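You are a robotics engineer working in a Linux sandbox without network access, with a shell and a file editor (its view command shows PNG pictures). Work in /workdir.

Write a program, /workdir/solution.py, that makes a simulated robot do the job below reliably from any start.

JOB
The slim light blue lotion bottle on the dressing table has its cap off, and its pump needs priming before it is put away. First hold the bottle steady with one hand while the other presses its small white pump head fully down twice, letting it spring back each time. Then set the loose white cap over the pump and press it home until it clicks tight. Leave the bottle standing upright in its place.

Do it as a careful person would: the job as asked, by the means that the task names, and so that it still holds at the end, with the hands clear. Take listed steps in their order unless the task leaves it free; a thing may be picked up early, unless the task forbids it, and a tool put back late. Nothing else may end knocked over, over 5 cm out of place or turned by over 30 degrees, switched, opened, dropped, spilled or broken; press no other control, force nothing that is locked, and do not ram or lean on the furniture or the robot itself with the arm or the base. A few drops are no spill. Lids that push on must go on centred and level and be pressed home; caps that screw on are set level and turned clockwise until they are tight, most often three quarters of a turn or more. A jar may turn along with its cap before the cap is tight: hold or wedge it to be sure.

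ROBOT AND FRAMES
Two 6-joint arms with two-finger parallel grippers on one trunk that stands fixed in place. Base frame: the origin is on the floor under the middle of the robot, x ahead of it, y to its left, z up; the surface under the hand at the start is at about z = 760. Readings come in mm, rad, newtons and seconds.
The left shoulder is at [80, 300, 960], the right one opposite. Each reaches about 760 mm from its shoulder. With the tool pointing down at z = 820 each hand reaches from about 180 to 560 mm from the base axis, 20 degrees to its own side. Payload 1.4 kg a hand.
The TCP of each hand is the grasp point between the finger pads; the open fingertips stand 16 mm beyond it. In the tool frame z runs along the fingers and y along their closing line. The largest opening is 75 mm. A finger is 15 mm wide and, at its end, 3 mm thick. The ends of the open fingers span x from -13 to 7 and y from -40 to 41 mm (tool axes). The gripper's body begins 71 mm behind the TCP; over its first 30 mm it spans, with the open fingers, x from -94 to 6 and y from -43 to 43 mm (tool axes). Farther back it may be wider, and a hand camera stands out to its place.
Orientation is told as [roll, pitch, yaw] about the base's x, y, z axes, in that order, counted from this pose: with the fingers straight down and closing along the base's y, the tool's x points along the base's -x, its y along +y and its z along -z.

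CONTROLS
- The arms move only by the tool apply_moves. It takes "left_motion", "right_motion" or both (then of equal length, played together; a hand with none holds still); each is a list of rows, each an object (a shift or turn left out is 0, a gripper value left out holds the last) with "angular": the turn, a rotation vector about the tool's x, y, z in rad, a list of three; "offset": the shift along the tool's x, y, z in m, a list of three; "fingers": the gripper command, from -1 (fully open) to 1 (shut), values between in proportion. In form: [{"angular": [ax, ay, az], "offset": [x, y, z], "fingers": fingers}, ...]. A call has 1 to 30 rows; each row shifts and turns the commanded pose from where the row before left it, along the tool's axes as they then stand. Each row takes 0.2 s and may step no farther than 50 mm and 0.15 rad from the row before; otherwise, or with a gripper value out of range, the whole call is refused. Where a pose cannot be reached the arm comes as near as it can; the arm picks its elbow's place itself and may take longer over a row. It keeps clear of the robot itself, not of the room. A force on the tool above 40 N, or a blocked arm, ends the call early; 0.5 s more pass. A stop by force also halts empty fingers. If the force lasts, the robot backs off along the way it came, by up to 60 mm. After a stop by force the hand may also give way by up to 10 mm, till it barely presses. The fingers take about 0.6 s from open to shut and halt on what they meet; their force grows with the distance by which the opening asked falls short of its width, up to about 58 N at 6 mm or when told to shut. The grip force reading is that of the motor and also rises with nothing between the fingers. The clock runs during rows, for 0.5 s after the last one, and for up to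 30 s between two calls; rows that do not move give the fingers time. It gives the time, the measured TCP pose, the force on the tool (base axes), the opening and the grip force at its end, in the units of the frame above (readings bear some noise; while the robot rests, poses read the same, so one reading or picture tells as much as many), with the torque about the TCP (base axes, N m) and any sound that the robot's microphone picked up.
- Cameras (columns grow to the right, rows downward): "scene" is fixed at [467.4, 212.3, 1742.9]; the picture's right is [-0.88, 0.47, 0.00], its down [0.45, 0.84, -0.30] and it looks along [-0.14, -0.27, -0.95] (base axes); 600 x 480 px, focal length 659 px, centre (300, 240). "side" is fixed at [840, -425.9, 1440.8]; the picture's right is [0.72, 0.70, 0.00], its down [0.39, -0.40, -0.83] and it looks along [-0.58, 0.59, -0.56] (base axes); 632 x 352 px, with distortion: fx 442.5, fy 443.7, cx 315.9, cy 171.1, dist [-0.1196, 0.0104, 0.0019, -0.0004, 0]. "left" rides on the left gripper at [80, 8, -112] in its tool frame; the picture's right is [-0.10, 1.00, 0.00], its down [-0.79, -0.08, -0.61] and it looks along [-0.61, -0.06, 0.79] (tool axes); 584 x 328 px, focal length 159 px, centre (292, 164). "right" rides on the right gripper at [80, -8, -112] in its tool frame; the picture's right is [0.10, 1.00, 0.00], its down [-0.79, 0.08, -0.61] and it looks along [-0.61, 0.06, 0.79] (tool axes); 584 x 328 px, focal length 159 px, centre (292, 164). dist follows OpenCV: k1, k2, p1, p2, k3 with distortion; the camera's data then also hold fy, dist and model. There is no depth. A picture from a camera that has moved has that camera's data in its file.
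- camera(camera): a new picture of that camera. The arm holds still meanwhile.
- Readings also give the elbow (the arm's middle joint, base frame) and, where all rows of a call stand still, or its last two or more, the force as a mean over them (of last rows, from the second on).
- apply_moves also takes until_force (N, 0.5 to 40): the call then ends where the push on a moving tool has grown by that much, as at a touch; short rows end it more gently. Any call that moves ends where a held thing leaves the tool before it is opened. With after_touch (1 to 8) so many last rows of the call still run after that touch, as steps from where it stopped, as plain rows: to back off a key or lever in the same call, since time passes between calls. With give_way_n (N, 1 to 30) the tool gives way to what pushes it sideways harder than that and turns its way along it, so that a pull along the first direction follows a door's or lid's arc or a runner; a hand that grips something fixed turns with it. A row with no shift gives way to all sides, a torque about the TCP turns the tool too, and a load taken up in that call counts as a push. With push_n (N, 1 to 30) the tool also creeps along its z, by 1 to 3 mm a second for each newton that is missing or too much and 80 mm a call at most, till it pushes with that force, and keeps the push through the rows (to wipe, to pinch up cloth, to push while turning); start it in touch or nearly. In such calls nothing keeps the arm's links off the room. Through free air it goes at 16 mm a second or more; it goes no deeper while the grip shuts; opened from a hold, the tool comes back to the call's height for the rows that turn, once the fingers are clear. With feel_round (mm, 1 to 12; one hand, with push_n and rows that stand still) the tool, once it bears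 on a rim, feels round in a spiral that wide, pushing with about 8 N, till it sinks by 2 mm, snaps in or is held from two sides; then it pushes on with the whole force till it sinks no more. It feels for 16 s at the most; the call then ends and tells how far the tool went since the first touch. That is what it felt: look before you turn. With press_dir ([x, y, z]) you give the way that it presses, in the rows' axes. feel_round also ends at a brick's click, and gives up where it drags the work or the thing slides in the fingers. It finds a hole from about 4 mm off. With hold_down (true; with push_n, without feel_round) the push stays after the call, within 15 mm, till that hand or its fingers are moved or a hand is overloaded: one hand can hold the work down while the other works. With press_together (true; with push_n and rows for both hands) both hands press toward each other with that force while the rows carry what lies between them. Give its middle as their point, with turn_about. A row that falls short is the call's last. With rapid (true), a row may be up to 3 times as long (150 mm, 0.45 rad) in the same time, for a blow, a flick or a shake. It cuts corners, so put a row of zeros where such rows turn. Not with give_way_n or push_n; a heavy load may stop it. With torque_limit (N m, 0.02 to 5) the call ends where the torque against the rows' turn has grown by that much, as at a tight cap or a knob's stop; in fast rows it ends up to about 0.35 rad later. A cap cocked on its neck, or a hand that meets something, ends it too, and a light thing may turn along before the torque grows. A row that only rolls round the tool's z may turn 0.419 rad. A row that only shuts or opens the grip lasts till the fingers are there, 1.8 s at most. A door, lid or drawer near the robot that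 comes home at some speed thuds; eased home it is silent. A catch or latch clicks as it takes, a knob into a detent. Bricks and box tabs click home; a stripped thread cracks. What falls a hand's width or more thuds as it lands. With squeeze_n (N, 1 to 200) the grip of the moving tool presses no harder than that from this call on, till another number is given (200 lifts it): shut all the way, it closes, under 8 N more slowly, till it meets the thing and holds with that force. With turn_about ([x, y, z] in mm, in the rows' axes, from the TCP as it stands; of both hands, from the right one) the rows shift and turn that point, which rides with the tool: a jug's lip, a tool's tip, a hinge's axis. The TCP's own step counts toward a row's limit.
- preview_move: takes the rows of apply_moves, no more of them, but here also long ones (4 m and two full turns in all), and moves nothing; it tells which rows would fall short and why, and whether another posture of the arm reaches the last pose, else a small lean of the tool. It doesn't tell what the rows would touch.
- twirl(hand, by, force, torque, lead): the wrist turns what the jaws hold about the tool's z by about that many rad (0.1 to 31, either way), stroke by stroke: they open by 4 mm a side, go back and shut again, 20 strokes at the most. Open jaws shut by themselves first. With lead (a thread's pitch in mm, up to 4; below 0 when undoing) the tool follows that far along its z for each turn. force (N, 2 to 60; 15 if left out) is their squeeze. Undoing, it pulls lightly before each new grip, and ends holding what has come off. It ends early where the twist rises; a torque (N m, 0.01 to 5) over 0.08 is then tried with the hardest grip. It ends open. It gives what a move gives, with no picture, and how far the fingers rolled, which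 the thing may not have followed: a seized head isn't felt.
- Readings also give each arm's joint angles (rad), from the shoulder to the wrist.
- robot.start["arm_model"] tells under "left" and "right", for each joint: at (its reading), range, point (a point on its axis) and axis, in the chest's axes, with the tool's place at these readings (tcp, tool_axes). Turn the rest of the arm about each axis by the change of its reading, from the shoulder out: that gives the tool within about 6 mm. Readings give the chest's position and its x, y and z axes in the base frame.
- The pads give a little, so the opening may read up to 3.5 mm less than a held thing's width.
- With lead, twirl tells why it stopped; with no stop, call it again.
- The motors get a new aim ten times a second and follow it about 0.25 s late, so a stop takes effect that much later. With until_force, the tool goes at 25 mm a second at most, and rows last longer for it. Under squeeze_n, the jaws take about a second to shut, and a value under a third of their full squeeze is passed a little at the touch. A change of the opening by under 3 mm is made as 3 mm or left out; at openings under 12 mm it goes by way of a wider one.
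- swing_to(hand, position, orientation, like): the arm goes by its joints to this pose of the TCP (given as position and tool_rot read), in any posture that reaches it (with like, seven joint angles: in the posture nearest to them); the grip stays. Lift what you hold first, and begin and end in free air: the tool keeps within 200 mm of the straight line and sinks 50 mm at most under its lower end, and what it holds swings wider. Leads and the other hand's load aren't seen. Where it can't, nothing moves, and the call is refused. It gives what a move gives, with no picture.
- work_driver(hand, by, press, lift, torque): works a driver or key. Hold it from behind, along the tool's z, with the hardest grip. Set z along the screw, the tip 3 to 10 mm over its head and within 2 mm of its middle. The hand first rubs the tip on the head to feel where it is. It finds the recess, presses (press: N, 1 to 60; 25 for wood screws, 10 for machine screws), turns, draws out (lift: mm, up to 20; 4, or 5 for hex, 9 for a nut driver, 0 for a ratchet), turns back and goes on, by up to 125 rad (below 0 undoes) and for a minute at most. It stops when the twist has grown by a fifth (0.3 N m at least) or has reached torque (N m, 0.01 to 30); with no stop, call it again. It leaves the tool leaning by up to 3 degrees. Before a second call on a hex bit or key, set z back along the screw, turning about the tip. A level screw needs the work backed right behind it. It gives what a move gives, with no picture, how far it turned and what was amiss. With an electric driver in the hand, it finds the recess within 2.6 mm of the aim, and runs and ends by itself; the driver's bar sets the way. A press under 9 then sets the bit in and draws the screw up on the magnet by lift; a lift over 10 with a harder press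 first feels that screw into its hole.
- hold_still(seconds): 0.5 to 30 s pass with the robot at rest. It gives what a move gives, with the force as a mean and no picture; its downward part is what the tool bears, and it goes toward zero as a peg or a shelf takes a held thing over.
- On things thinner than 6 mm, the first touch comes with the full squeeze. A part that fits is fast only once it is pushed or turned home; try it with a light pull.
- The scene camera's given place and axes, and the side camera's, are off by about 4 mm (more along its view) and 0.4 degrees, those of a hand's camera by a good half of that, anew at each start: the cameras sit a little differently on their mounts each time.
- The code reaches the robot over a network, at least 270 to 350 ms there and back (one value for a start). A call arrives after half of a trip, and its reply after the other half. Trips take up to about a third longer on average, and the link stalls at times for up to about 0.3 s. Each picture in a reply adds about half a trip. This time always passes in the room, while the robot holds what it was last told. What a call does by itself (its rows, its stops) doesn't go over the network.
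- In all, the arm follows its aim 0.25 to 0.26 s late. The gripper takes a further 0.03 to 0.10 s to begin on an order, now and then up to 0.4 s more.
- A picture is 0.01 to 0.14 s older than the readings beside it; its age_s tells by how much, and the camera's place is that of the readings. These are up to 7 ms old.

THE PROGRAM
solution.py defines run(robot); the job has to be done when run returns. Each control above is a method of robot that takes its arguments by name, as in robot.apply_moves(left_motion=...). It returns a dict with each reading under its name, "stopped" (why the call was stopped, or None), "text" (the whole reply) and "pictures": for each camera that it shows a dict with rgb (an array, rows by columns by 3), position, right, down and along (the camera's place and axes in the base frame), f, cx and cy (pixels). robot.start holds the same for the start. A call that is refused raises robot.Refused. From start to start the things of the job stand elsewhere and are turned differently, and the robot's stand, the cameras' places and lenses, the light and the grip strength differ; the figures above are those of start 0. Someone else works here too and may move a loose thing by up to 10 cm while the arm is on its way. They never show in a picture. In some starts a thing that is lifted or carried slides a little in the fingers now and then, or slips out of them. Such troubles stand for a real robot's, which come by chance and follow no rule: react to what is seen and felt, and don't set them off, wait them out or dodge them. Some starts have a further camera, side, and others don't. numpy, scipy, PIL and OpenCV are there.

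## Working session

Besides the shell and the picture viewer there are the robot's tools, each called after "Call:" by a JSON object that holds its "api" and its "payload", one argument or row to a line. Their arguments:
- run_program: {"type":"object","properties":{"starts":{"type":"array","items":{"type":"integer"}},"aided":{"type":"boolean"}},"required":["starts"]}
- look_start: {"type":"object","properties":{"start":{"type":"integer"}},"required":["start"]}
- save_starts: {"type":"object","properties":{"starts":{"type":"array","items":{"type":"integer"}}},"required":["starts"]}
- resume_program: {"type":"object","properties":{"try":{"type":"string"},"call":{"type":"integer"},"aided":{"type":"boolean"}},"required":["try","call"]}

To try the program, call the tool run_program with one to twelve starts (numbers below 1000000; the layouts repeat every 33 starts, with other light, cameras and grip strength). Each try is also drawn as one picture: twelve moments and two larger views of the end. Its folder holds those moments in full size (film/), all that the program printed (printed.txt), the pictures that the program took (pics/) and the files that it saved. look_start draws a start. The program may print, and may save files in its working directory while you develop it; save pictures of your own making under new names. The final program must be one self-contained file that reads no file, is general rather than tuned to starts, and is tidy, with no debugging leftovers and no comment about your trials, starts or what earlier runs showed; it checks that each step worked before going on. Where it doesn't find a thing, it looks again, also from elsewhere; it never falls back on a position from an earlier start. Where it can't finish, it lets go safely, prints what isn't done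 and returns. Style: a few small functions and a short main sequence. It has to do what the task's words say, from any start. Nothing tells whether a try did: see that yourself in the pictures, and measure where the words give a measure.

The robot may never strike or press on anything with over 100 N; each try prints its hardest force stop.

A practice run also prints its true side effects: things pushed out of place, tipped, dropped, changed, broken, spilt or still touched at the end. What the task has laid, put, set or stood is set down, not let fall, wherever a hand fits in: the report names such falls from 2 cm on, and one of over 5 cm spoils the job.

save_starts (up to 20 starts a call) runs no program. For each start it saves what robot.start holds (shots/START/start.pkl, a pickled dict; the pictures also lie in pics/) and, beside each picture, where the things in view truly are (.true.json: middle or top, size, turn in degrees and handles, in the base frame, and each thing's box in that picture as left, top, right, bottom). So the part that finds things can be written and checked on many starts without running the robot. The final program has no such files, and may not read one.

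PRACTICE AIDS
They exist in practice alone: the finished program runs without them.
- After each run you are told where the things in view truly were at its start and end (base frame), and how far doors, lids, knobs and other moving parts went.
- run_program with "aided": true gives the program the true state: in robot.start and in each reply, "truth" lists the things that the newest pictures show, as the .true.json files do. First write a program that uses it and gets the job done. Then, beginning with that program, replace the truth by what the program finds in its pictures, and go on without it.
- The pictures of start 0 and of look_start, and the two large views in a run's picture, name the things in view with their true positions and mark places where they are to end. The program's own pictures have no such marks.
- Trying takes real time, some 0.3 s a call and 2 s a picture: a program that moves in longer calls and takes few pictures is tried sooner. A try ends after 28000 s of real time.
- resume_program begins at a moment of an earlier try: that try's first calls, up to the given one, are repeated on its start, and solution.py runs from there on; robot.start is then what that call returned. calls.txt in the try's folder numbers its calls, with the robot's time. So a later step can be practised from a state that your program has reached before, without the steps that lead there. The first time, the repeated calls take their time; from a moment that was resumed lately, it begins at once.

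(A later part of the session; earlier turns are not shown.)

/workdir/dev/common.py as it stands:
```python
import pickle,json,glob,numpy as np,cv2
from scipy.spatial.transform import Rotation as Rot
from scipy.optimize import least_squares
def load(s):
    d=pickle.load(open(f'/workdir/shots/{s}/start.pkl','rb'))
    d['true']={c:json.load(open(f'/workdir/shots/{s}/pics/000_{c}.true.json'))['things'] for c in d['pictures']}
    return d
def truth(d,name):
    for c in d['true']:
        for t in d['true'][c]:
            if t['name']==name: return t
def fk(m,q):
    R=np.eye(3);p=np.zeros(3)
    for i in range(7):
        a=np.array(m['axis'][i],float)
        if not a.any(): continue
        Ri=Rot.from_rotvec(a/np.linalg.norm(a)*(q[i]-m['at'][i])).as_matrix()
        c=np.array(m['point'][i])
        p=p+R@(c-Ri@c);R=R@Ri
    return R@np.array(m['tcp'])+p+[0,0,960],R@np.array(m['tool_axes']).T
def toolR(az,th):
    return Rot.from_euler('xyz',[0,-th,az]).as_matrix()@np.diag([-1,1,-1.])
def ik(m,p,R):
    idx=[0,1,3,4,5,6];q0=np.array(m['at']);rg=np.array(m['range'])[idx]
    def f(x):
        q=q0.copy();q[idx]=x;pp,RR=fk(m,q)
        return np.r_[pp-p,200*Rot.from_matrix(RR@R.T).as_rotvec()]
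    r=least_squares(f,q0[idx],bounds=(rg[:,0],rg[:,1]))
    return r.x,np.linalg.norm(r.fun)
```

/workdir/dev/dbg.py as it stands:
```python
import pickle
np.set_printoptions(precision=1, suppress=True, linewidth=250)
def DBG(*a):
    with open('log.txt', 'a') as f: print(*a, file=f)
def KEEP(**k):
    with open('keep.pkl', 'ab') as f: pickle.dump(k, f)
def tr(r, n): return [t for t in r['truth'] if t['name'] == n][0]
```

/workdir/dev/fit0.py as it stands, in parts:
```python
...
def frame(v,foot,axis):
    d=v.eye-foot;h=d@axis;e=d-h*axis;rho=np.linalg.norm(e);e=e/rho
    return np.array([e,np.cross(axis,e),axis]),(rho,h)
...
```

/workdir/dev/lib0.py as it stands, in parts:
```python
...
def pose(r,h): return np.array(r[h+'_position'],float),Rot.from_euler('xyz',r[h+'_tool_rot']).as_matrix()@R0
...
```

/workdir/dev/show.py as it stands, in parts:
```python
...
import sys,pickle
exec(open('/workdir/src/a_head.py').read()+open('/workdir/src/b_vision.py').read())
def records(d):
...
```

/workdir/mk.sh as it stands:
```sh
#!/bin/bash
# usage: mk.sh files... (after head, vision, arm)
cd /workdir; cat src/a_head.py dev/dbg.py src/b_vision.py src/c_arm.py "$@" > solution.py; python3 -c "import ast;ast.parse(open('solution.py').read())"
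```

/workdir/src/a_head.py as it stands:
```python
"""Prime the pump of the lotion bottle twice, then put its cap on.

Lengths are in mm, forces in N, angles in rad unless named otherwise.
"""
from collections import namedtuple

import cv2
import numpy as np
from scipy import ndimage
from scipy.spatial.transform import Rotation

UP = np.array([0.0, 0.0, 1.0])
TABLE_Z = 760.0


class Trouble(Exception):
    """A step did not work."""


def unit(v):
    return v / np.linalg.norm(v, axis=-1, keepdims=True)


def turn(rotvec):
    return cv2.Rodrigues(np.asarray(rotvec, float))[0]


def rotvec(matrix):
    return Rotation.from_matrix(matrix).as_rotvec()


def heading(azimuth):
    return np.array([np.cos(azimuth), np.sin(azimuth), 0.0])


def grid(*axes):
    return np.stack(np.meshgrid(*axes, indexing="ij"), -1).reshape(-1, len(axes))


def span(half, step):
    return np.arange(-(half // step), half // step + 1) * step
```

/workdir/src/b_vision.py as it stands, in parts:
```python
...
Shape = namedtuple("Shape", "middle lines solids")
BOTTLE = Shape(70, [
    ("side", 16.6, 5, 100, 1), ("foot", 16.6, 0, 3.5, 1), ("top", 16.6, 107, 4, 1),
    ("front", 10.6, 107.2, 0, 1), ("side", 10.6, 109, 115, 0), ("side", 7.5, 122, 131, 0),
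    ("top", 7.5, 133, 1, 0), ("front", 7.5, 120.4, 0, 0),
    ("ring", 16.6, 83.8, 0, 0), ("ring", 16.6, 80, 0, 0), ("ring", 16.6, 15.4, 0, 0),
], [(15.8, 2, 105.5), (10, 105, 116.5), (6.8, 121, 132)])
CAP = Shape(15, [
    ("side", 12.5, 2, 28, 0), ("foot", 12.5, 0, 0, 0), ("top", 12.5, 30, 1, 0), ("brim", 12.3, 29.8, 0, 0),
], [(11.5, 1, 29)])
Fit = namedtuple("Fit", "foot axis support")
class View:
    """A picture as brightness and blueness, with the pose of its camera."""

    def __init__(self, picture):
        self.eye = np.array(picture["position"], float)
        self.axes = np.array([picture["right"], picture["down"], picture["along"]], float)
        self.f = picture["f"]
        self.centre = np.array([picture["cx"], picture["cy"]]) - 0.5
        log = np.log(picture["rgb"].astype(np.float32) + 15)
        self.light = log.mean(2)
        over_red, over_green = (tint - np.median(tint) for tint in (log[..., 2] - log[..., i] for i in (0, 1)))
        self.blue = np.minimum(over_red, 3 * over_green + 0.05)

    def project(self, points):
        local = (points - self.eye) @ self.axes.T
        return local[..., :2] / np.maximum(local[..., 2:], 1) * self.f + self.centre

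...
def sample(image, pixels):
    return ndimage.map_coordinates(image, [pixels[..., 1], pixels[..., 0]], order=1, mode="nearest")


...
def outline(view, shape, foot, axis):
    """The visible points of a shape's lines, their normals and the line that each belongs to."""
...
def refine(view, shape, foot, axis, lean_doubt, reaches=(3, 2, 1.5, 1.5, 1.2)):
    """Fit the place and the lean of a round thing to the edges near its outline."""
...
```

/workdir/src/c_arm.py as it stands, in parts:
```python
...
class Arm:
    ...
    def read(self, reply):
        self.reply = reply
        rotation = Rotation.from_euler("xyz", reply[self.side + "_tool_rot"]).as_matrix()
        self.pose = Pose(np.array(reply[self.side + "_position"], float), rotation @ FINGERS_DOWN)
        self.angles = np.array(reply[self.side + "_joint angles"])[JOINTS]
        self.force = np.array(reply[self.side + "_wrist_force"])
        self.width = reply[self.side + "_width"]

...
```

View /tmp/m.png

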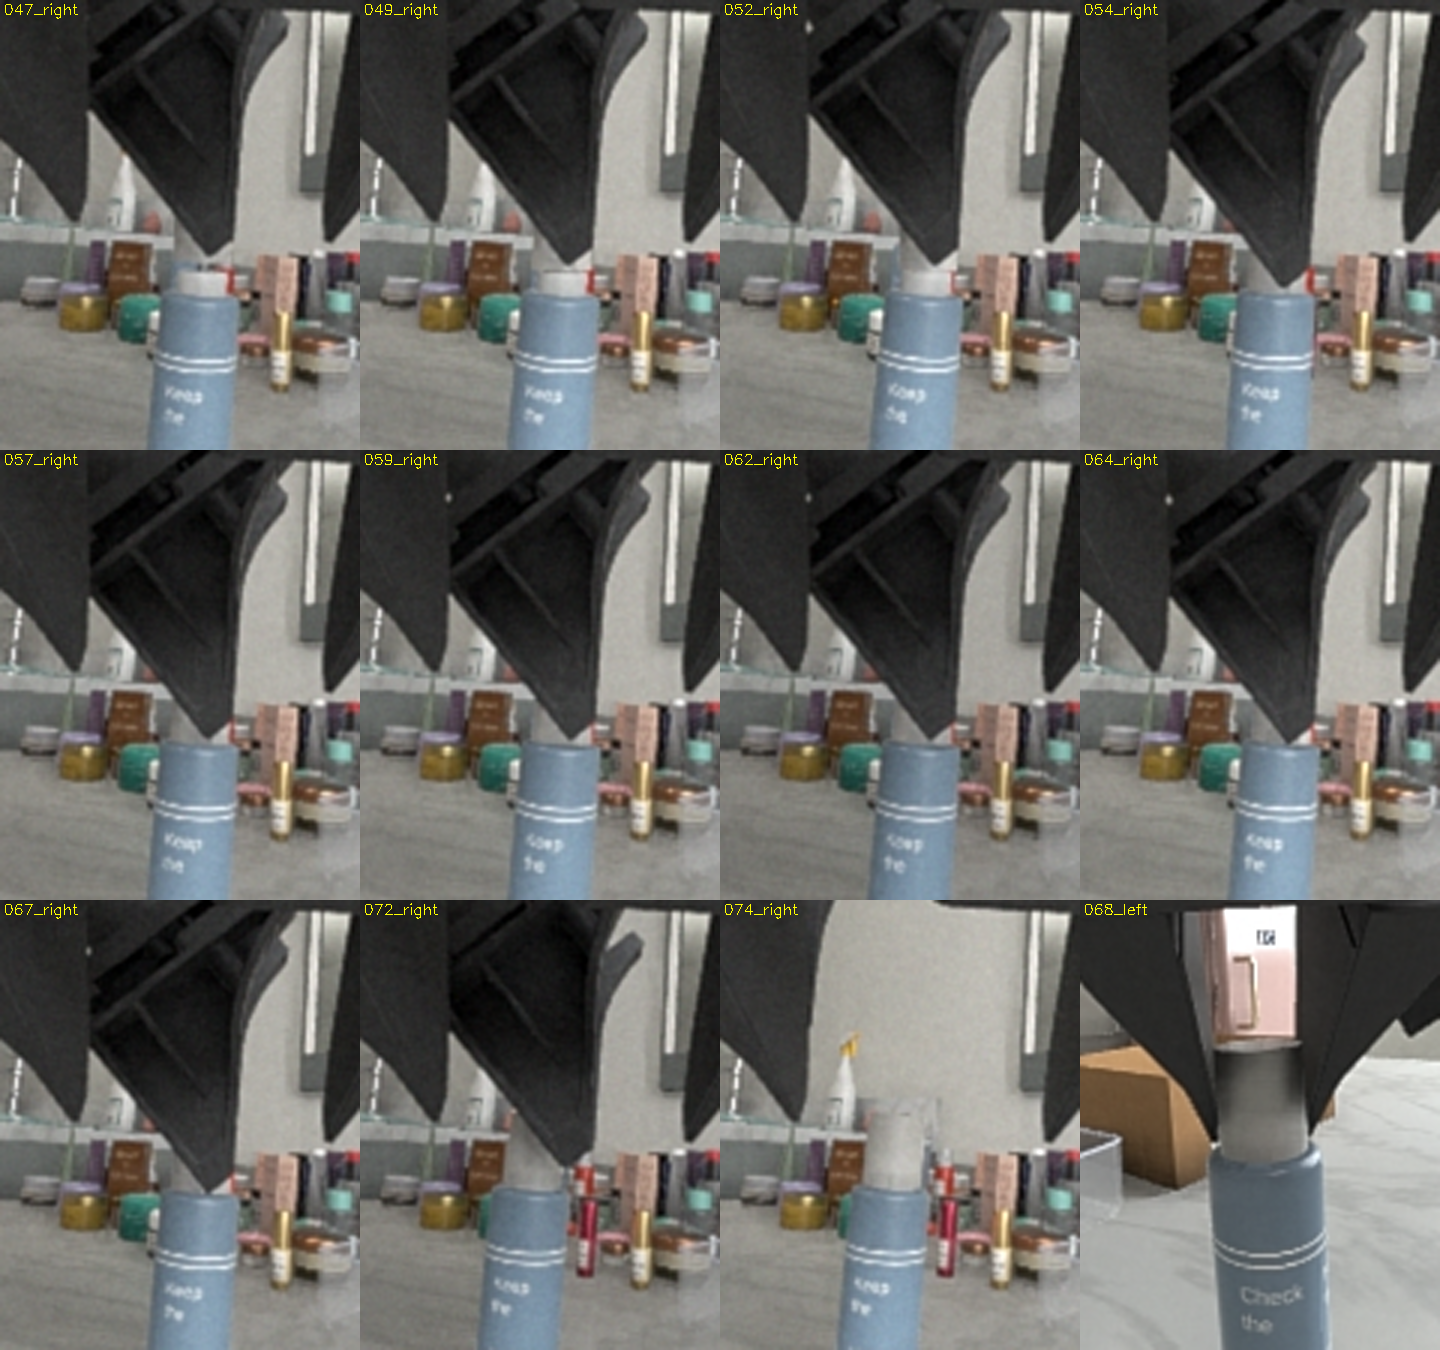

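```bash
cd /workdir; cat > dev/t11.py <<'EOF'
# fingertip calibration -> eye correction in tool frame
exec(open('/workdir/src/a_head.py').read()+open('/workdir/src/b_vision.py').read())
from common import *
np.set_printoptions(precision=2,suppress=True,linewidth=200)
R0=np.diag([-1.,1,-1])
def tip(view,guess):
    off=grid(span(9,.25),span(9,.25));g=np.exp(sample(view.light,guess+off))
    lo,hi=np.percentile(g,[4,70]);dark=off[g<(lo+hi)/2]
    top=np.percentile(dark[:,1],1);end=dark[dark[:,1]<top+3]
    return guess+[end[:,0].mean(),top]
ims=[]
for c in('left','right'):
    O=[]
    for s in range(40):
        d=load(s);v=View(d['pictures'][c]);p=np.array(d[c+'_position']);R=Rot.from_euler('xyz',d[c+'_tool_rot']).as_matrix()@R0
        T=p+np.array([[7,-39,16],[7,39,16]])@R.T;g=v.project(T)
        uv=np.array([tip(v,x+[0,3]) for x in g])
        J=np.stack([(v.project(T+m)-g).ravel() for m in R.T],1)
        e=np.linalg.lstsq(J,(uv-g).ravel(),rcond=None)[0];res=(uv-g).ravel()-J@e
        O.append(np.r_[e,e@(v.axes@R).T,res[1]])
        if s<10:
            for k in(0,1):
                im=cv2.getRectSubPix(d['pictures'][c]['rgb'][...,::-1].copy(),(25,25),tuple(np.round(uv[k])));im=cv2.resize(im,None,fx=6,fy=6,interpolation=cv2.INTER_CUBIC)
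                cv2.circle(im,tuple(((uv[k]-np.round(uv[k])+12.5)*6).astype(int)),2,(0,0,255),-1);ims.append(im)
    O=np.array(O);print(c,O.mean(0),O.std(0),abs(O-O.mean(0)).max(0))
cv2.imwrite('/tmp/m.png',np.vstack([np.hstack(ims[i:i+10]) for i in range(0,40,10)]))
EOF
cd dev; python3 t11.py
```

```text
left [-0.34  0.68 -2.75  0.71  1.9  -2.01  0.04] [1.92 1.57 2.66 1.59 1.14 3.07 0.12] [5.16 4.62 6.26 4.83 2.89 7.64 0.28]
right [-0.53 -0.1  -2.97 -0.15  2.23 -2.03  0.04] [1.72 1.3  1.99 1.3  1.36 2.25 0.14] [4.44 2.98 4.68 2.81 3.98 5.39 0.43]
```

View /tmp/m.png

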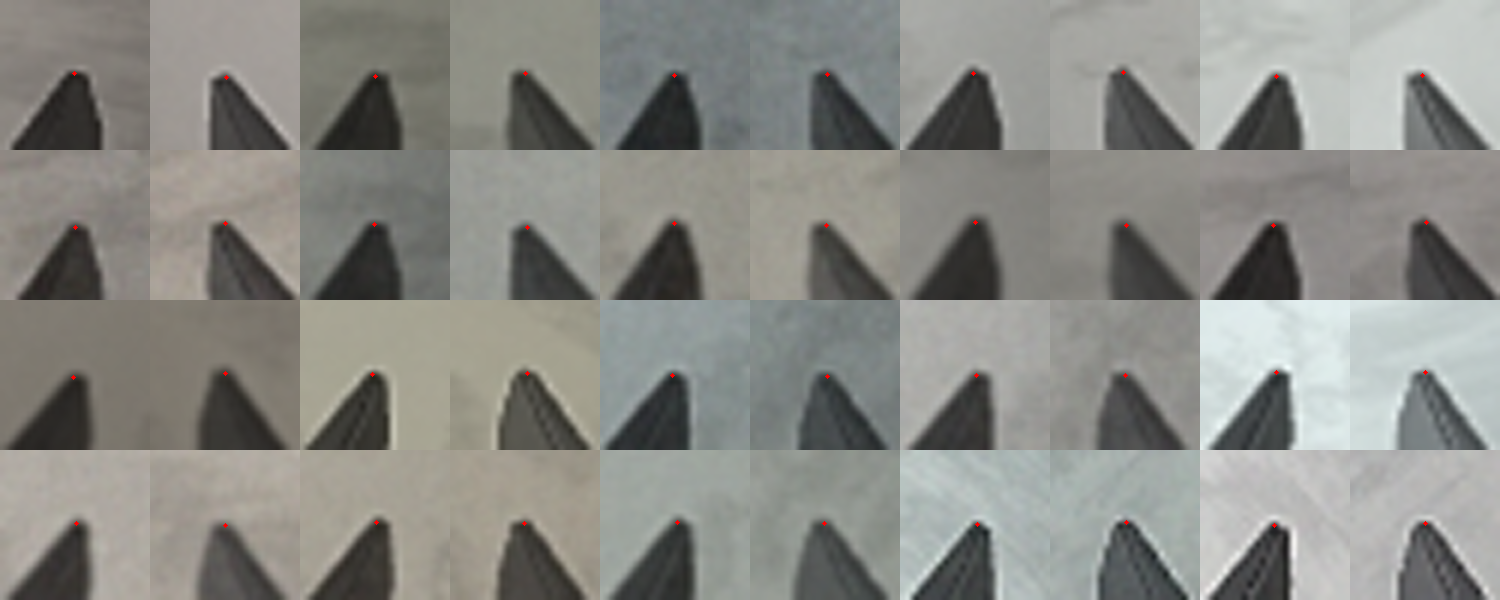

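```bash
cd /workdir; python3 - <<'EOF'
s=open('src/b_vision.py').read()
a=s.index("BOTTLE = Shape(");b=s.index("CAP = Shape(")
s=s[:a]+'''BOTTLE = Shape(70, [
    ("side", 16.6, 5, 100, 1), ("foot", 16.6, 0, 3.5, 1), ("top", 16.6, 107, 4, 1),
    ("front", 10.6, 107.2, 0, 1), ("side", 10.6, 109, 115, 0),
    ("ring", 16.6, 83.8, 0, 0), ("ring", 16.6, 80, 0, 0), ("ring", 16.6, 15.4, 0, 0),
], [(15.8, 2, 105.5), (10, 105, 116.5), (6.8, 116, 132)])
HEAD = Shape(127, [
    ("side", 7.5, 122, 131, 0), ("top", 7.5, 133, 1, 0), ("front", 7.5, 120.4, 0, 0),
], BOTTLE.solids)
'''+s[b:]
s=s.replace('''    def __init__(self, picture):
        self.eye = np.array(picture["position"], float)
''','''    def __init__(self, picture, shift=0):
        self.picture = dict(picture, position=np.add(picture["position"], shift))  #D
        self.eye = np.add(picture["position"], shift)
''')
s+='''def find(view, shape, guess, doubt, lean_doubt):
    """Find a thing within doubt mm of a guess in a hand's picture; None if it is not there."""
    ray = unit(guess.foot + shape.middle * guess.axis - view.eye)
    side = unit(np.cross(ray, guess.axis))
    contrast, steps = (blue_contrast, (2.5, 4, 10)) if shape is BOTTLE else (edge_contrast, (1.2, 1.2, 8))
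    shifts = grid(*(span(doubt, step) for step in steps)) @ [side, np.cross(side, ray), ray]
    found = []
    for roll in span(2 * lean_doubt, 0.06):
        axis = turn(roll * ray) @ guess.axis
        foot = guess.foot + shape.middle * (guess.axis - axis)
        scores = contrast(view, *outline(view, shape, foot, axis), shifts)
        found.append((scores.max(), foot + shifts[scores.argmax()], axis))
    score, foot, axis = max(found, key=lambda item: item[0])
    fit = max((refine(view, shape, foot + depth * ray, axis, lean_doubt) for depth in (0, -6, 6)),
              key=lambda fit: fit.support)
    KEEP(picture=view.picture, shape='bottle' if shape is BOTTLE else 'cap', guess=tuple(guess), doubt=doubt, lean_doubt=lean_doubt, fit=tuple(fit), truth=view.truth, score=score)  #D
    DBG("find", "bottle" if shape is BOTTLE else "cap", round(score, 2), round(fit.support, 2), "moved", fit.foot - guess.foot, "->", fit.foot, np.degrees(fit.axis[:2]))  #D
    return fit if score > 0.25 and fit.support > 0.4 else None


def scan(view, shape, contrast, step):
    """The best places for an upright thing on the table, as (score, foot), best first."""
    shifts = grid(span(40, step), span(40, step), [0])
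    tiles = grid(np.arange(320, 720, 80), span(320, 80), [TABLE_Z])
    scores = [contrast(view, *outline(view, shape, tile, UP), shifts) for tile in tiles]
    return sorted(((score.max(), tile + shifts[score.argmax()]) for score, tile in zip(scores, tiles)),
                  key=lambda item: -item[0])


def mount_error(view, pose):
    """How far a hand's camera truly sits from its given place (tool axes), told by the open fingertips."""
    tips = pose.p + np.array([[5.4, -39.5, 14.7], [5.4, 39.5, 14.7]]) @ pose.R.T
    around, offsets = grid(span(10, 0.25), span(10, 0.25)), []
    for pixel in view.project(tips):
        shade = np.exp(sample(view.light, pixel + around))
        finger = around[shade < np.percentile(shade, [4, 70]).mean()]
        end = np.percentile(finger[:, 1], 1)
        offsets += [finger[finger[:, 1] < end + 3, 0].mean(), end]
    slopes = np.stack([(view.project(tips - axis) - view.project(tips)).ravel() for axis in pose.R.T], 1)
    return np.clip(np.linalg.lstsq(slopes, offsets, rcond=None)[0], -7, 7)


'''
open('src/b_vision.py','w').write(s)
EOF
cat > src/c_arm.py <<'EOF'
# ---------------------------------------------------------------- moving

Pose = namedtuple("Pose", "p R")
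FINGERS_DOWN = np.diag([-1.0, 1.0, -1.0])
JOINTS = [0, 1, 3, 4, 5, 6]
STIFFNESS = np.array([80, 80, 80, 10, 10, 10]) * 1e3    # N mm per rad
STICKING = np.array([2.5, 10, 5, 3, 2, 3]) * 1e-3       # how far a joint trails its command


def twist(start, end):
    return np.r_[end.p - start.p, rotvec(end.R @ start.R.T)]


def moved(pose, by):
    return Pose(pose.p + by[:3], turn(by[3:]) @ pose.R)


class Arm:
    """One arm: its kinematics, its commanded pose (aim) and its last readings."""

    def __init__(self, robot, side):
        self.robot, self.side, self.sign = robot, side, 1 if side == "left" else -1
        model, chest = robot.start["arm_model"][side], robot.start["chest position"]
        self.zero, self.limits, self.axes, self.points = (
            np.array(model[key], float)[JOINTS] for key in ("at", "range", "axis", "point"))
        self.points += chest
        self.flange = Pose(np.add(model["tcp"], chest), np.transpose(model["tool_axes"]))
        self.read(robot.start)
        self.aim, self.sag, self.snapped = self.pose, np.zeros(6), False
        self.mount = mount_error(View(robot.start["pictures"][side]), self.pose)
        DBG("mount", side, self.mount)  #D

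    def read(self, reply):
        self.reply = reply  #D
        rotation = Rotation.from_euler("xyz", reply[self.side + "_tool_rot"]).as_matrix()
        self.pose = Pose(np.array(reply[self.side + "_position"], float), rotation @ FINGERS_DOWN)
        self.angles = np.array(reply[self.side + "_joint angles"])[JOINTS]
        self.force = np.array(reply[self.side + "_wrist_force"])
        self.width = reply[self.side + "_width"]

    def chain(self, angles):
        """The tool's pose and Jacobian at these joint angles."""
        p, R, axes, points = np.zeros(3), np.eye(3), [], []
        for axis, point, angle in zip(self.axes, self.points, angles - self.zero):
            axes.append(R @ axis)
            points.append(R @ point + p)
            step = turn(axis * angle)
            p, R = p + R @ (point - step @ point), R @ step
        tool = Pose(R @ self.flange.p + p, R @ self.flange.R)
        return tool, np.hstack([np.cross(axes, tool.p - points), axes]).T

    def solve(self, goal):
        """Joint angles for a pose; None if it is out of reach."""
        angles = self.zero
        for _ in range(20):
            tool, jacobian = self.chain(angles)
            step = np.linalg.solve(jacobian, twist(tool, goal))
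            if np.abs(step).max() < 1e-4:
                return angles
            angles = np.clip(angles + step / max(1, 2 * np.abs(step).max()), *self.limits.T)
        return None

    def reaches(self, goal, push=0):
        """Whether the arm can take a pose and push down there, with some reach to spare."""
        angles = self.solve(Pose(goal.p + 15 * unit(goal.p - self.points[1]), goal.R))
        if angles is None:
            return False
        pushing = angles - push * self.chain(angles)[1][2] / STIFFNESS
        return all((np.abs(each - self.limits.mean(1)) < np.ptp(self.limits, axis=1) / 2 - 0.08).all()
                   for each in (angles, pushing))

    def play(self, aim, pace=30, still=0, opening=None, **options):
        """Take the aim straight to a new one, by pace mm a row at most."""
        change = twist(self.aim, aim)
        count = int(max(np.linalg.norm(change[:3]), 250 * np.linalg.norm(change[3:])) // pace) + 1
        rows = []
        for k in range(count):
            axes = moved(self.aim, change * k / count).R
            rows.append({"offset": list(change[:3] @ axes / count / 1000), "angular": list(change[3:] @ axes / count)})
        rows += [{} for _ in range(still)]
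        if opening is not None:
            rows[0]["fingers"] = 1 - opening / 37.5
        for first in range(0, len(rows), 30):
            reply = self.robot.apply_moves(**{self.side + "_motion": rows[first:first + 30]}, **options)
            self.read(reply)
            if heard(reply): DBG("   TEXT", heard(reply))  #D
            self.snapped |= "snap" in reply["text"] or "click" in reply["text"]
            if reply["stopped"]:
                self.aim = self.pose
                raise Trouble(f"the {self.side} hand was {reply['stopped']}")
        self.aim = aim

    def go(self, goal, within=np.inf, pace=30, push=np.zeros(3), **options):
        """Move to a pose, leading each joint by its friction and by what it yields under the push."""
        angles = self.solve(goal)
        if angles is None:
            raise Trouble(f"the {self.side} hand cannot reach its place")
        tool, jacobian = self.chain(angles)
        for _ in range(5):
            way = np.linalg.solve(jacobian, twist(self.pose, goal))
            lead = self.sag + STICKING * np.clip(way / 0.002, -1, 1) + push @ jacobian[:3] / STIFFNESS
            self.play(moved(goal, twist(tool, self.chain(angles + lead)[0])), pace, **options)
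            error = twist(self.pose, goal)
            DBG("go", self.side, goal.p, "err", error[:3], "F", self.force, "w", self.width, "t", self.reply["t"])  #D
            if within < np.inf:
                self.sag += 0.4 * np.clip(np.linalg.solve(jacobian, error), -0.01, 0.01)
            if np.linalg.norm(error[:3]) < within:
                return

    def fingers(self, opening, squeeze=20):
        self.play(self.aim, still=5, opening=opening, squeeze_n=squeeze)
        DBG("fingers", self.side, opening, self.width)  #D

    def look(self):
        reply = self.robot.camera(camera=self.side)
        view = View(reply["pictures"][self.side], self.pose.R @ self.mount)
        view.truth = reply.get("truth"); DBG("   truth", state(view.truth)) if view.truth else None  #D
        return view


EOF
cat > src/d_plan.py <<'EOF'
# ---------------------------------------------------------------- choosing postures

# A way leads a point of the tool (tip) to a thing along an azimuth. Its stations tell the hand's
# outward tilt, the tip's height over the thing's foot, how far back the tip is, and how far from
# the last estimate the thing may appear there.
Way = namedtuple("Way", "arm azimuth tip stations")
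Station = namedtuple("Station", "tilt height back doubt")
TCP, FINGER_END = np.zeros(3), np.array([5.5, 0, 15.0])
LOOKOUT = Station(np.radians(42), 190, 90, 40)
HARDEST_PUSH = 34


def holding_way(arm, azimuth):
    tilt = np.radians(78)
    return Way(arm, azimuth, TCP, [LOOKOUT, Station(tilt, 112, 60, 20), Station(tilt, 90, 22, 10), Station(tilt, 86, 5, 5)])


def pressing_way(arm, azimuth, tilt):
    return Way(arm, azimuth, FINGER_END, [LOOKOUT, Station(tilt, 155, 40, 20), Station(tilt, 141, 0, 6)])


def picking_way(arm, azimuth, tilt):
    return Way(arm, azimuth, TCP, [Station(tilt, 180, 110, 25), Station(tilt, 65, 40, 12), Station(tilt, 38, 8, 8),
                                   Station(tilt, 27, 0, 4)])


def capping_way(arm, azimuth, tilt, rim):
    return Way(arm, azimuth, rim, [Station(tilt, 175, 90, 40), Station(tilt, 155, 35, 15), Station(tilt, 141, 0, 5)])


def stance(way, thing, station):
    lean = turn(np.cross(UP, thing.axis))
    R = lean @ turn(way.azimuth * UP) @ turn([0, -station.tilt, 0]) @ FINGERS_DOWN
    return Pose(thing.foot + lean @ (station.height * UP - station.back * heading(way.azimuth)) - R @ way.tip, R)


def hand_points():
    """Points on the partly open fingers, the gripper's body and the camera, in the tool's frame."""
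    z, across, outward, side = grid(np.linspace(16, -50, 12), np.linspace(0, 1, 12), [0, 0.5, 1], [-1, 1]).T
    x = 8 + across * (np.interp(z, [-50, -32, 16], [-94, -50, -6]) - 8)
    y = side * (12 + outward * np.interp(z, [-50, 16], [37, 16]))
    return np.vstack([np.c_[x, y, z], grid(np.linspace(-90, 6, 9), span(45, 9), [-71]),
                      grid(np.arange(0, 101, 10), span(18, 18), [-120])])


def clearance(way, thing, shape, other):
    """How near the hand comes, on its way to a thing, to another one."""
    corners = np.array([(pose.p + hand_points() @ pose.R.T) for pose in (stance(way, thing, s) for s in way.stations)])
    points = corners[:-1] + np.linspace(0, 1, 6)[:, None, None, None] * np.diff(corners, axis=0) - other.foot
    return min(np.hypot(np.maximum(np.hypot(points[..., 0], points[..., 1]) - radius, 0),
                        np.maximum(points[..., 2] - top, 0)).min() for radius, _, top in shape.solids)


def passable(way, thing, push=0):
    poses = [stance(way, thing, station) for station in way.stations]
    return way.arm.reaches(poses[-1], push) and all(way.arm.reaches(pose) for pose in poses[:-1])


def swerve(way, thing):
    """By how many degrees a way's azimuth differs from that of the straight arm."""
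    x, y, _ = thing.foot - way.arm.points[0]
    return abs(np.degrees(way.azimuth - np.arctan2(y, x)))


def cheapest(options, cost, works, what):
    for option in sorted(options, key=cost):
        if works(option):
            return option
    raise Trouble(f"there is no way to reach {what}")


def plan_priming(arms, bottle, cap):
    """Ways for the holding and the pressing hand, from sides far enough apart."""
    def cost(pair):
        return 0.15 * swerve(pair[0], bottle) + 0.25 * swerve(pair[1], bottle) + np.degrees(pair[1].stations[-1].tilt)

    holding = [holding_way(arm, -arm.sign * np.radians(azimuth)) for arm in arms for azimuth in range(20, 101, 5)]
    holding = [way for way in holding if clearance(way, bottle, CAP, cap) > 20 and passable(way, bottle)]
    pairs = [(way, pressing_way(arm, way.azimuth - arm.sign * np.radians(apart), np.radians(tilt)))
             for way in holding for arm in arms if arm is not way.arm for apart in (120, 135) for tilt in range(28, 61, 4)]
    return cheapest(pairs, cost, lambda pair: passable(pair[1], bottle, HARDEST_PUSH), "the bottle with both hands")


def plan_capping(arm, tilt, rim, bottle):
    ways = [capping_way(arm, azimuth, tilt, rim) for azimuth in np.radians(span(100, 10))]
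    return cheapest(ways, lambda way: swerve(way, bottle), lambda way: passable(way, bottle, HARDEST_PUSH), "the pump")


def plan_picking(arms, bottle, cap):
    """A way to the cap that keeps clear of the bottle, with a tilt that the hand can keep over the pump."""
    def cost(way):
        room = clearance(way, cap, BOTTLE, bottle)
        return abs(np.degrees(way.stations[-1].tilt) - 36) + 0.2 * swerve(way, cap) + 2 * max(25 - room, 0) + 100 * (room < 10)

    def works(way):
        x, y, _ = bottle.foot - way.arm.points[0]
        later = capping_way(way.arm, np.arctan2(y, x), way.stations[-1].tilt, np.array([16, 0, 22]))
        return passable(way, cap) and passable(later, bottle, HARDEST_PUSH) and way.arm.reaches(stance(way, bottle, LOOKOUT))

    ways = [picking_way(arm, azimuth, tilt) for arm in arms
            for azimuth in np.radians(span(130, 10)) for tilt in np.radians(range(30, 61, 6))]
    return cheapest(ways, cost, works, "the cap")


EOF
cat >> dev/dbg.py <<'EOF'
def state(truth):
    d = {t['name']: t for t in truth}; o = []
    for n, k in (('face lotion bottle', 'B'), ('face lotion bottle pump', 'P'), ('face lotion bottle cap', 'C')):
        if n in d: o.append(f"{k} {[round(x) for x in d[n]['centre']]} " + (f"now {d[n]['now']}" if 'now' in d[n] else f"tilt {d[n].get('tilt')}"))
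    return ' | '.join(o)
def heard(reply):
    return [l for l in reply['text'].split('\n') if not l.startswith(('left', 'right', 'chest', 't:'))]
EOF
cat > dev/t12.py <<'EOF'
import time,sys
exec(''.join(open('/workdir/'+f).read() for f in('src/a_head.py','dev/dbg.py','src/b_vision.py','src/c_arm.py','src/d_plan.py')))
DBG=lambda *a:None
from common import load,truth
class Rb: pass
for s in range(33):
    d=load(s);r=Rb();r.start=d;arms=[Arm(r,x) for x in('left','right')]
    b,c=(Fit(np.r_[truth(d,n)['centre'][:2],760],UP,1) for n in('face lotion bottle','face lotion bottle cap'))
    t=time.time();D=lambda x:round(np.degrees(x))
    try:
        h,p=plan_priming(arms,b,c);o=f"hold {h.arm.side[0]} {D(h.azimuth)} ({swerve(h,b):.0f}) press {D(p.azimuth)} ({swerve(p,b):.0f}) th {D(p.stations[-1].tilt)}"
    except Trouble as e: o=str(e)
    t1=time.time()
    try:
        w=plan_picking(arms,b,c);o+=f" | pick {w.arm.side[0]} {D(w.azimuth)} ({swerve(w,c):.0f}) th {D(w.stations[-1].tilt)} room {clearance(w,c,BOTTLE,b):.0f}"
    except Trouble as e: o+=str(e)
    print(s,b.foot[:2],c.foot[:2],o,round(t1-t,1),round(time.time()-t1,1))
EOF
cd dev; python3 t12.py
```

```text
0 [477.  45.] [490. 100.] hold l -80 (49) press 40 (0) th 28 | pick l -90 (65) th 48 room 21 0.2 0.5
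1 [449.  39.] [490. 100.] hold r 85 (44) press -35 (1) th 28 | pick l -90 (65) th 48 room 27 0.2 0.5
2 [ 369. -144.] [440.  50.] hold r 65 (38) press -55 (0) th 28 | pick r 40 (3) th 36 room 69 0.2 0.4
3 [432. -73.] [440.  50.] hold r 75 (44) press -45 (0) th 28 | pick r 40 (3) th 36 room 25 0.2 0.5
4 [ 526. -175.] [540.  50.] hold l -70 (24) press 50 (35) th 28 | pick r 40 (4) th 36 room 117 0.2 0.4
5 [591. 119.] [540. 100.] hold r 60 (22) press -60 (41) th 36 | pick r 20 (20) th 54 room 24 0.4 0.5
6 [564.  73.] [490. 100.] hold r 75 (38) press -45 (21) th 28 | pick l -20 (5) th 36 room 25 0.2 0.5
7 [550.   9.] [440.  50.] hold l -85 (54) press 35 (3) th 32 | pick r 40 (3) th 36 room 42 0.3 0.5
8 [538. -13.] [440.   0.] hold l -85 (52) press 35 (4) th 28 | pick l -40 (2) th 36 room 27 0.2 0.5
9 [542. -31.] [440.   0.] hold l -85 (51) press 35 (6) th 28 | pick l -40 (2) th 36 room 40 0.2 0.5
10 [506.  18.] [490. 100.] hold l -85 (53) press 35 (0) th 28 | pick l -70 (45) th 36 room 26 0.2 0.5
11 [ 563. -151.] [540.  50.] hold l -65 (23) press 55 (39) th 28 | pick r 40 (4) th 36 room 107 0.2 0.5
12 [455. -28.] [440. 100.] hold r 80 (45) press -40 (0) th 28 | pick l -30 (2) th 36 room 50 0.2 0.5
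13 [576. -91.] [490.   0.] hold l -70 (33) press 50 (28) th 32 | pick r 30 (5) th 36 room 57 0.3 0.5
14 [524. -16.] [540.  50.] hold r 85 (54) press -35 (1) th 28 | pick l -80 (52) th 48 room 28 0.2 0.5
15 [422. -18.] [440.  50.] hold l -80 (39) press 40 (2) th 28 | pick l -90 (57) th 42 room 24 0.2 0.5
16 [546.  88.] [490. 100.] hold r 80 (41) press -40 (16) th 28 | pick l -10 (15) th 48 room 24 0.2 0.5
17 [510. -64.] [540.  50.] hold l -85 (46) press 35 (7) th 28 | pick l -30 (3) th 36 room 49 0.2 0.5
18 [432. -92.] [490.  50.] hold l -90 (43) press 30 (1) th 28 | pick l -30 (0) th 36 room 87 0.2 0.5
19 [564.  46.] [490.  50.] hold r 80 (46) press -40 (13) th 32 | pick l -20 (10) th 42 room 27 0.3 0.5
20 [420.  49.] [490.  50.] hold r 85 (41) press -35 (0) th 28 | pick r 100 (61) th 60 room 11 0.2 0.5
21 [439. -74.] [490. 100.] hold r 75 (44) press -45 (0) th 28 | pick r 40 (3) th 36 room 65 0.2 0.4
22 [425. -53.] [490.   0.] hold l -85 (41) press 35 (1) th 28 | pick l -50 (15) th 36 room 19 0.2 0.5
23 [363.  76.] [440. 100.] hold r 80 (29) press -40 (4) th 28 | pick l -70 (42) th 36 room 16 0.2 0.5
24 [503.  -9.] [540.  50.] hold r 85 (52) press -35 (0) th 28 | pick l -90 (62) th 48 room 26 0.2 0.5
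25 [412.   7.] [490.  50.] hold r 80 (39) press -40 (0) th 28 | pick l -60 (30) th 36 room 24 0.2 0.5
26 [393. -74.] [490.  50.] hold l -85 (37) press 35 (1) th 28 | pick l -30 (0) th 36 room 91 0.2 0.5
27 [601.  32.] [490.  50.] hold r 70 (38) press -50 (24) th 40 | pick l -30 (0) th 42 room 58 0.5 0.5
28 [ 364. -109.] [440.  50.] hold r 65 (33) press -55 (2) th 28 | pick r 40 (3) th 36 room 39 0.2 0.5
29 [411. -60.] [490.  50.] hold l -85 (39) press 35 (1) th 28 | pick l -30 (0) th 36 room 70 0.2 0.5
30 [ 554. -155.] [540.  50.] hold l -65 (22) press 55 (39) th 28 | pick r 40 (4) th 36 room 107 0.2 0.5
31 [398. -30.] [490. 100.] hold r 75 (36) press -45 (1) th 28 | pick l -20 (5) th 36 room 89 0.2 0.5
32 [552.   3.] [440.  50.] hold l -85 (54) press 35 (3) th 32 | pick r 40 (3) th 36 room 47 0.3 0.5
```

```bash
cd /workdir; python3 - <<'EOF'
s=open('src/d_plan.py').read()
s=s.replace("return 0.15 * swerve(pair[0], bottle) + 0.25 * swerve(pair[1], bottle) + np.degrees(pair[1].stations[-1].tilt)","return sum(swerve(way, bottle) ** 2 for way in pair) / 100 + np.degrees(pair[1].stations[-1].tilt)")
open('src/d_plan.py','w').write(s)
s=open('dev/t12.py').read()
s=s.replace('''th {D(p.stations[-1].tilt)}"''','''th {D(p.stations[-1].tilt)} q {h.arm.solve(stance(h,b,h.stations[-1]))[3:]}{h.arm.solve(stance(h,b,h.stations[1]))[3:]}"''')
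open('dev/t12.py','w').write(s)
EOF
cd dev; python3 t12.py | cut -c1-130 | awk 'NR%2==1'
```

```text
0 [477.  45.] [490. 100.] hold l -55 (24) press 65 (25) th 28 q [-1.1  1.  -0.1][-1.1  0.9 -0.2] | pick l -90 (65) th 48 room 21 0
2 [ 369. -144.] [440.  50.] hold l -75 (20) press 45 (18) th 28 q [-1.   1.1 -0.1][-1.1  1.  -0.1] | pick r 40 (3) th 36 room 69 0
4 [ 526. -175.] [540.  50.] hold l -70 (24) press 50 (35) th 28 q [-0.6  1.  -0.1][-0.7  1.  -0.1] | pick r 40 (4) th 36 room 117 
6 [564.  73.] [490. 100.] hold r 70 (33) press -50 (26) th 28 q [-0.7  0.8 -0.2][-0.7  0.8 -0.2] | pick l -20 (5) th 36 room 25 0.
8 [538. -13.] [440.   0.] hold l -75 (42) press 45 (14) th 28 q [-0.7  0.6 -0.3][-0.6  0.5 -0.4] | pick l -40 (2) th 36 room 27 0.
10 [506.  18.] [490. 100.] hold l -60 (28) press 60 (25) th 28 q [-1.   0.9 -0.2][-1.   0.8 -0.2] | pick l -70 (45) th 36 room 26 
12 [455. -28.] [440. 100.] hold r 55 (20) press -65 (25) th 28 q [-1.2  1.1 -0.1][-1.2  1.  -0.1] | pick l -30 (2) th 36 room 50 0
14 [524. -16.] [540.  50.] hold l -60 (26) press 60 (29) th 28 q [-0.9  1.  -0.1][-0.9  0.9 -0.2] | pick l -80 (52) th 48 room 28 
16 [546.  88.] [490. 100.] hold r 70 (31) press -50 (26) th 28 q [-0.7  0.9 -0.2][-0.7  0.8 -0.2] | pick l -10 (15) th 48 room 24 
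18 [432. -92.] [490.  50.] hold l -70 (23) press 50 (21) th 28 q [-1.   1.  -0.1][-1.   0.9 -0.2] | pick l -30 (0) th 36 room 87 0
20 [420.  49.] [490.  50.] hold l -55 (20) press 65 (21) th 28 q [-1.3  1.  -0.1][-1.3  0.9 -0.2] | pick r 100 (61) th 60 room 11 
22 [425. -53.] [490.   0.] hold l -65 (21) press 55 (21) th 28 q [-1.1  1.1 -0.1][-1.1  1.  -0.1] | pick l -50 (15) th 36 room 19 
24 [503.  -9.] [540.  50.] hold l -60 (25) press 60 (27) th 28 q [-1.   1.  -0.1][-1.   0.9 -0.2] | pick l -90 (62) th 48 room 26 
26 [393. -74.] [490.  50.] hold l -65 (17) press 55 (21) th 28 q [-1.2  1.2 -0.1][-1.2  1.1 -0.1] | pick l -30 (0) th 36 room 91 0
28 [ 364. -109.] [440.  50.] hold l -70 (17) press 50 (18) th 28 q [-1.1  1.2 -0.1][-1.2  1.1 -0.1] | pick r 40 (3) th 36 room 39 
30 [ 554. -155.] [540.  50.] hold l -65 (22) press 55 (39) th 28 q [-0.6  1.1 -0.1][-0.7  1.  -0.1] | pick r 40 (4) th 36 room 107
32 [552.   3.] [440.  50.] hold r 70 (38) press -50 (19) th 32 q [-0.7  0.7 -0.2][-0.7  0.6 -0.3] | pick r 40 (3) th 36 room 47 0.
```

```bash
cd /workdir; cat > src/e_job.py <<'EOF'
# ---------------------------------------------------------------- the job

class Job:
    """What is known and what is done so far."""

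    def __init__(self, robot):
        self.robot = robot
        self.arms = [Arm(robot, side) for side in ("left", "right")]
        self.bottle = self.cap = None
        self.strokes = 0


def survey(job):
    """Find the bottle and the cap with the scene camera."""
    reply = job.robot.camera(camera="scene")
    view = View(reply["pictures"]["scene"])
    score, foot = scan(view, BOTTLE, blue_contrast, 3)[0]
    DBG("survey bottle", round(score, 2), foot, state(reply.get("truth", [])))  #D
    if score < 0.38:
        raise Trouble("the bottle is not to be seen")
    job.bottle = Fit(foot, UP, score)
    bottle = view.project(foot + np.arange(0, 140, 10)[:, None] * UP)
    for score, foot in scan(view, CAP, edge_contrast, 1.5):
        if score > 0.55 and np.linalg.norm(bottle - view.project(foot + 20 * UP), axis=1).min() > 0.02 * view.f:
            job.cap = Fit(foot, UP, score)
            DBG("survey cap", round(score, 2), foot)  #D
            return
    raise Trouble("the cap is not to be seen")


def park(arm):
    if arm.pose.p[2] < TABLE_Z + 170:
        arm.go(Pose(np.r_[arm.pose.p[:2], TABLE_Z + 185], arm.pose.R))
    rotation = turn(-0.3 * arm.sign * UP) @ turn([0, -0.6, 0]) @ FINGERS_DOWN
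    arm.go(Pose(np.array([370, 350 * arm.sign, TABLE_Z + 210]), rotation))


def sight(arm, shape, guess, doubt):
    lean_doubt = 0.015 + doubt / 900 if shape is BOTTLE else 0.002
    thing = find(arm.look(), shape, guess, doubt, lean_doubt)
    if thing is None:
        raise Trouble(f"the {'bottle' if shape is BOTTLE else 'cap'} is not where it was")
    return thing


def approach(way, shape, thing):
    """Go from station to station, looking at the thing from each. Returns where the arm finds it."""
    for station in way.stations + way.stations[-1:] * 3:
        goal = stance(way, thing, station)
        if np.linalg.norm(goal.p - way.arm.pose.p) > 1.5:
            way.arm.go(goal, within=station.doubt / 4, pace=min(station.doubt + 5, 30))
            thing = sight(way.arm, shape, thing, station.doubt)
    return thing


def leave(way, thing):
    for station in way.stations[-2::-1]:
        way.arm.go(stance(way, thing, station), pace=20)
    park(way.arm)


def prime(job):
    survey(job)
    holding, pressing = plan_priming(job.arms, job.bottle, job.cap)
    holder, presser = holding.arm, pressing.arm
    DBG("PLAN hold", holder.side, np.degrees(np.array([holding.azimuth, pressing.azimuth, pressing.stations[-1].tilt])))  #D
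    held = approach(holding, BOTTLE, job.bottle)
    holder.fingers(0, squeeze=30)
    if not 28 < holder.width < 37:
        raise Trouble("the bottle is not in the hand")
    held = sight(holder, BOTTLE, held, 5)
    presser.fingers(0)
    bottle = approach(pressing, BOTTLE, job.bottle)
    above = pressing.stations[-1]
    def probe(tag):  #D
        nonlocal held, bottle  #D
        holder.read(presser.reply)  #D
        held = sight(holder, BOTTLE, held, 3); b = sight(presser, BOTTLE, bottle, 10)  #D
        tip = presser.pose.p + presser.pose.R @ FINGER_END - b.foot  #D
        DBG("PROBE", tag, "tip", tip - (tip @ b.axis) * b.axis, round(tip @ b.axis, 1), "F", presser.force)  #D
    probe(0)  #D
    while job.strokes < 2:
        touch = stance(pressing, bottle, above._replace(height=131))
        presser.go(touch, pace=5)
        for push in (12, 20, 30) if job.strokes == 0 else (30,):
            presser.go(touch, pace=10, push=-push * bottle.axis, still=2)
            probe(push)  #D
        presser.go(stance(pressing, bottle, above), pace=15)
        probe(0)  #D
        job.strokes += 1
        bottle = approach(pressing._replace(stations=[above]), BOTTLE, sight(presser, BOTTLE, bottle, 6))
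    leave(pressing, bottle)
    holder.fingers(75)
    leave(holding, held)


def cap_in_hand(arm, view, grip):
    """Where the cap's rim and axis are in the tool's frame."""
    guess = Fit(arm.pose.p + arm.pose.R @ grip.foot, arm.pose.R @ grip.axis, 1)
    cap = find(view, CAP, guess, 8, 0.03) if 21 < arm.width < 28 else None
    if cap is None:
        raise Trouble("the cap is not in the hand")
    DBG("grip", (cap.foot - arm.pose.p) @ arm.pose.R, np.degrees(np.arctan2(-cap.axis @ arm.pose.R[:, 0], -cap.axis @ arm.pose.R[:, 2])).round(1))  #D
    return Fit((cap.foot - arm.pose.p) @ arm.pose.R, cap.axis @ arm.pose.R, cap.support)


def pick_cap(job):
    survey(job)
    way = plan_picking(job.arms, job.bottle, job.cap)
    arm = way.arm
    DBG("PLAN pick", arm.side, np.degrees(np.array([way.azimuth, way.stations[-1].tilt])))  #D
    arm.fingers(50)
    arm.go(stance(way, job.bottle, LOOKOUT))
    bottle = sight(arm, BOTTLE, job.bottle, LOOKOUT.doubt)
    offset = turn(np.cross(UP, bottle.axis)) @ (job.cap.foot - job.bottle.foot)
    cap = approach(way, CAP, bottle._replace(foot=bottle.foot + offset))
    arm.fingers(0)
    grip = Fit((cap.foot - arm.pose.p) @ arm.pose.R, cap.axis @ arm.pose.R, 1)
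    arm.go(stance(way, cap, way.stations[-1]._replace(height=195)))
    return arm, cap_in_hand(arm, arm.look(), grip), bottle


def put_cap_on(job):
    arm, grip, bottle = pick_cap(job)
    tilt = np.arctan2(-grip.axis[0], -grip.axis[2])
    way = plan_capping(arm, tilt, grip.foot, job.bottle)
    DBG("PLAN cap", np.degrees(np.array([way.azimuth, tilt])))  #D
    bottle = approach(way, BOTTLE, bottle)
    arm.snapped = False
    def measure():
        nonlocal bottle, grip, way
        view = arm.look()
        bottle = find(view, BOTTLE, bottle, 5, 0.02)
        grip = cap_in_hand(arm, view, grip)
        way = way._replace(tip=grip.foot)
        rim = arm.pose.p + arm.pose.R @ grip.foot - bottle.foot
        DBG("RIM", rim - (rim @ bottle.axis) * bottle.axis, round(rim @ bottle.axis, 1))  #D
        return rim @ bottle.axis
    level = way.stations[-1]
    measure()
    for shift in (0, 1.5, -1.5, 3, -3):
        arm.go(stance(way, bottle, level._replace(height=123, back=shift)), within=1.2, pace=5)
        measure()
        arm.go(stance(way, bottle, level._replace(height=121, back=shift)), within=1, pace=5)
        touch = stance(way, bottle, level._replace(height=107, back=shift))
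        for push in (0, 6, 12, 20, 30):
            arm.go(touch, pace=6, push=-push * bottle.axis, still=2)
            DBG("PUSH", shift, push, arm.snapped); arm.look()  #D
            if arm.snapped:
                break
        for _ in range(2):
            arm.play(arm.pose, pace=10)
        DBG("relaxed", arm.force)  #D
        measure()
        if arm.snapped:
            break
    arm.fingers(55)
    arm.look()  #D
    leave(way, bottle)


def run(robot):
    job = Job(robot)
    try:
        for arm in job.arms:
            park(arm)
        prime(job)
        put_cap_on(job)
    except Trouble as trouble:
        print("Not done:", trouble)
    DBG("END", state(robot.camera(camera="scene").get("truth", [])))  #D
EOF
./mk.sh src/d_plan.py src/e_job.py
```

```text
(no output)
```

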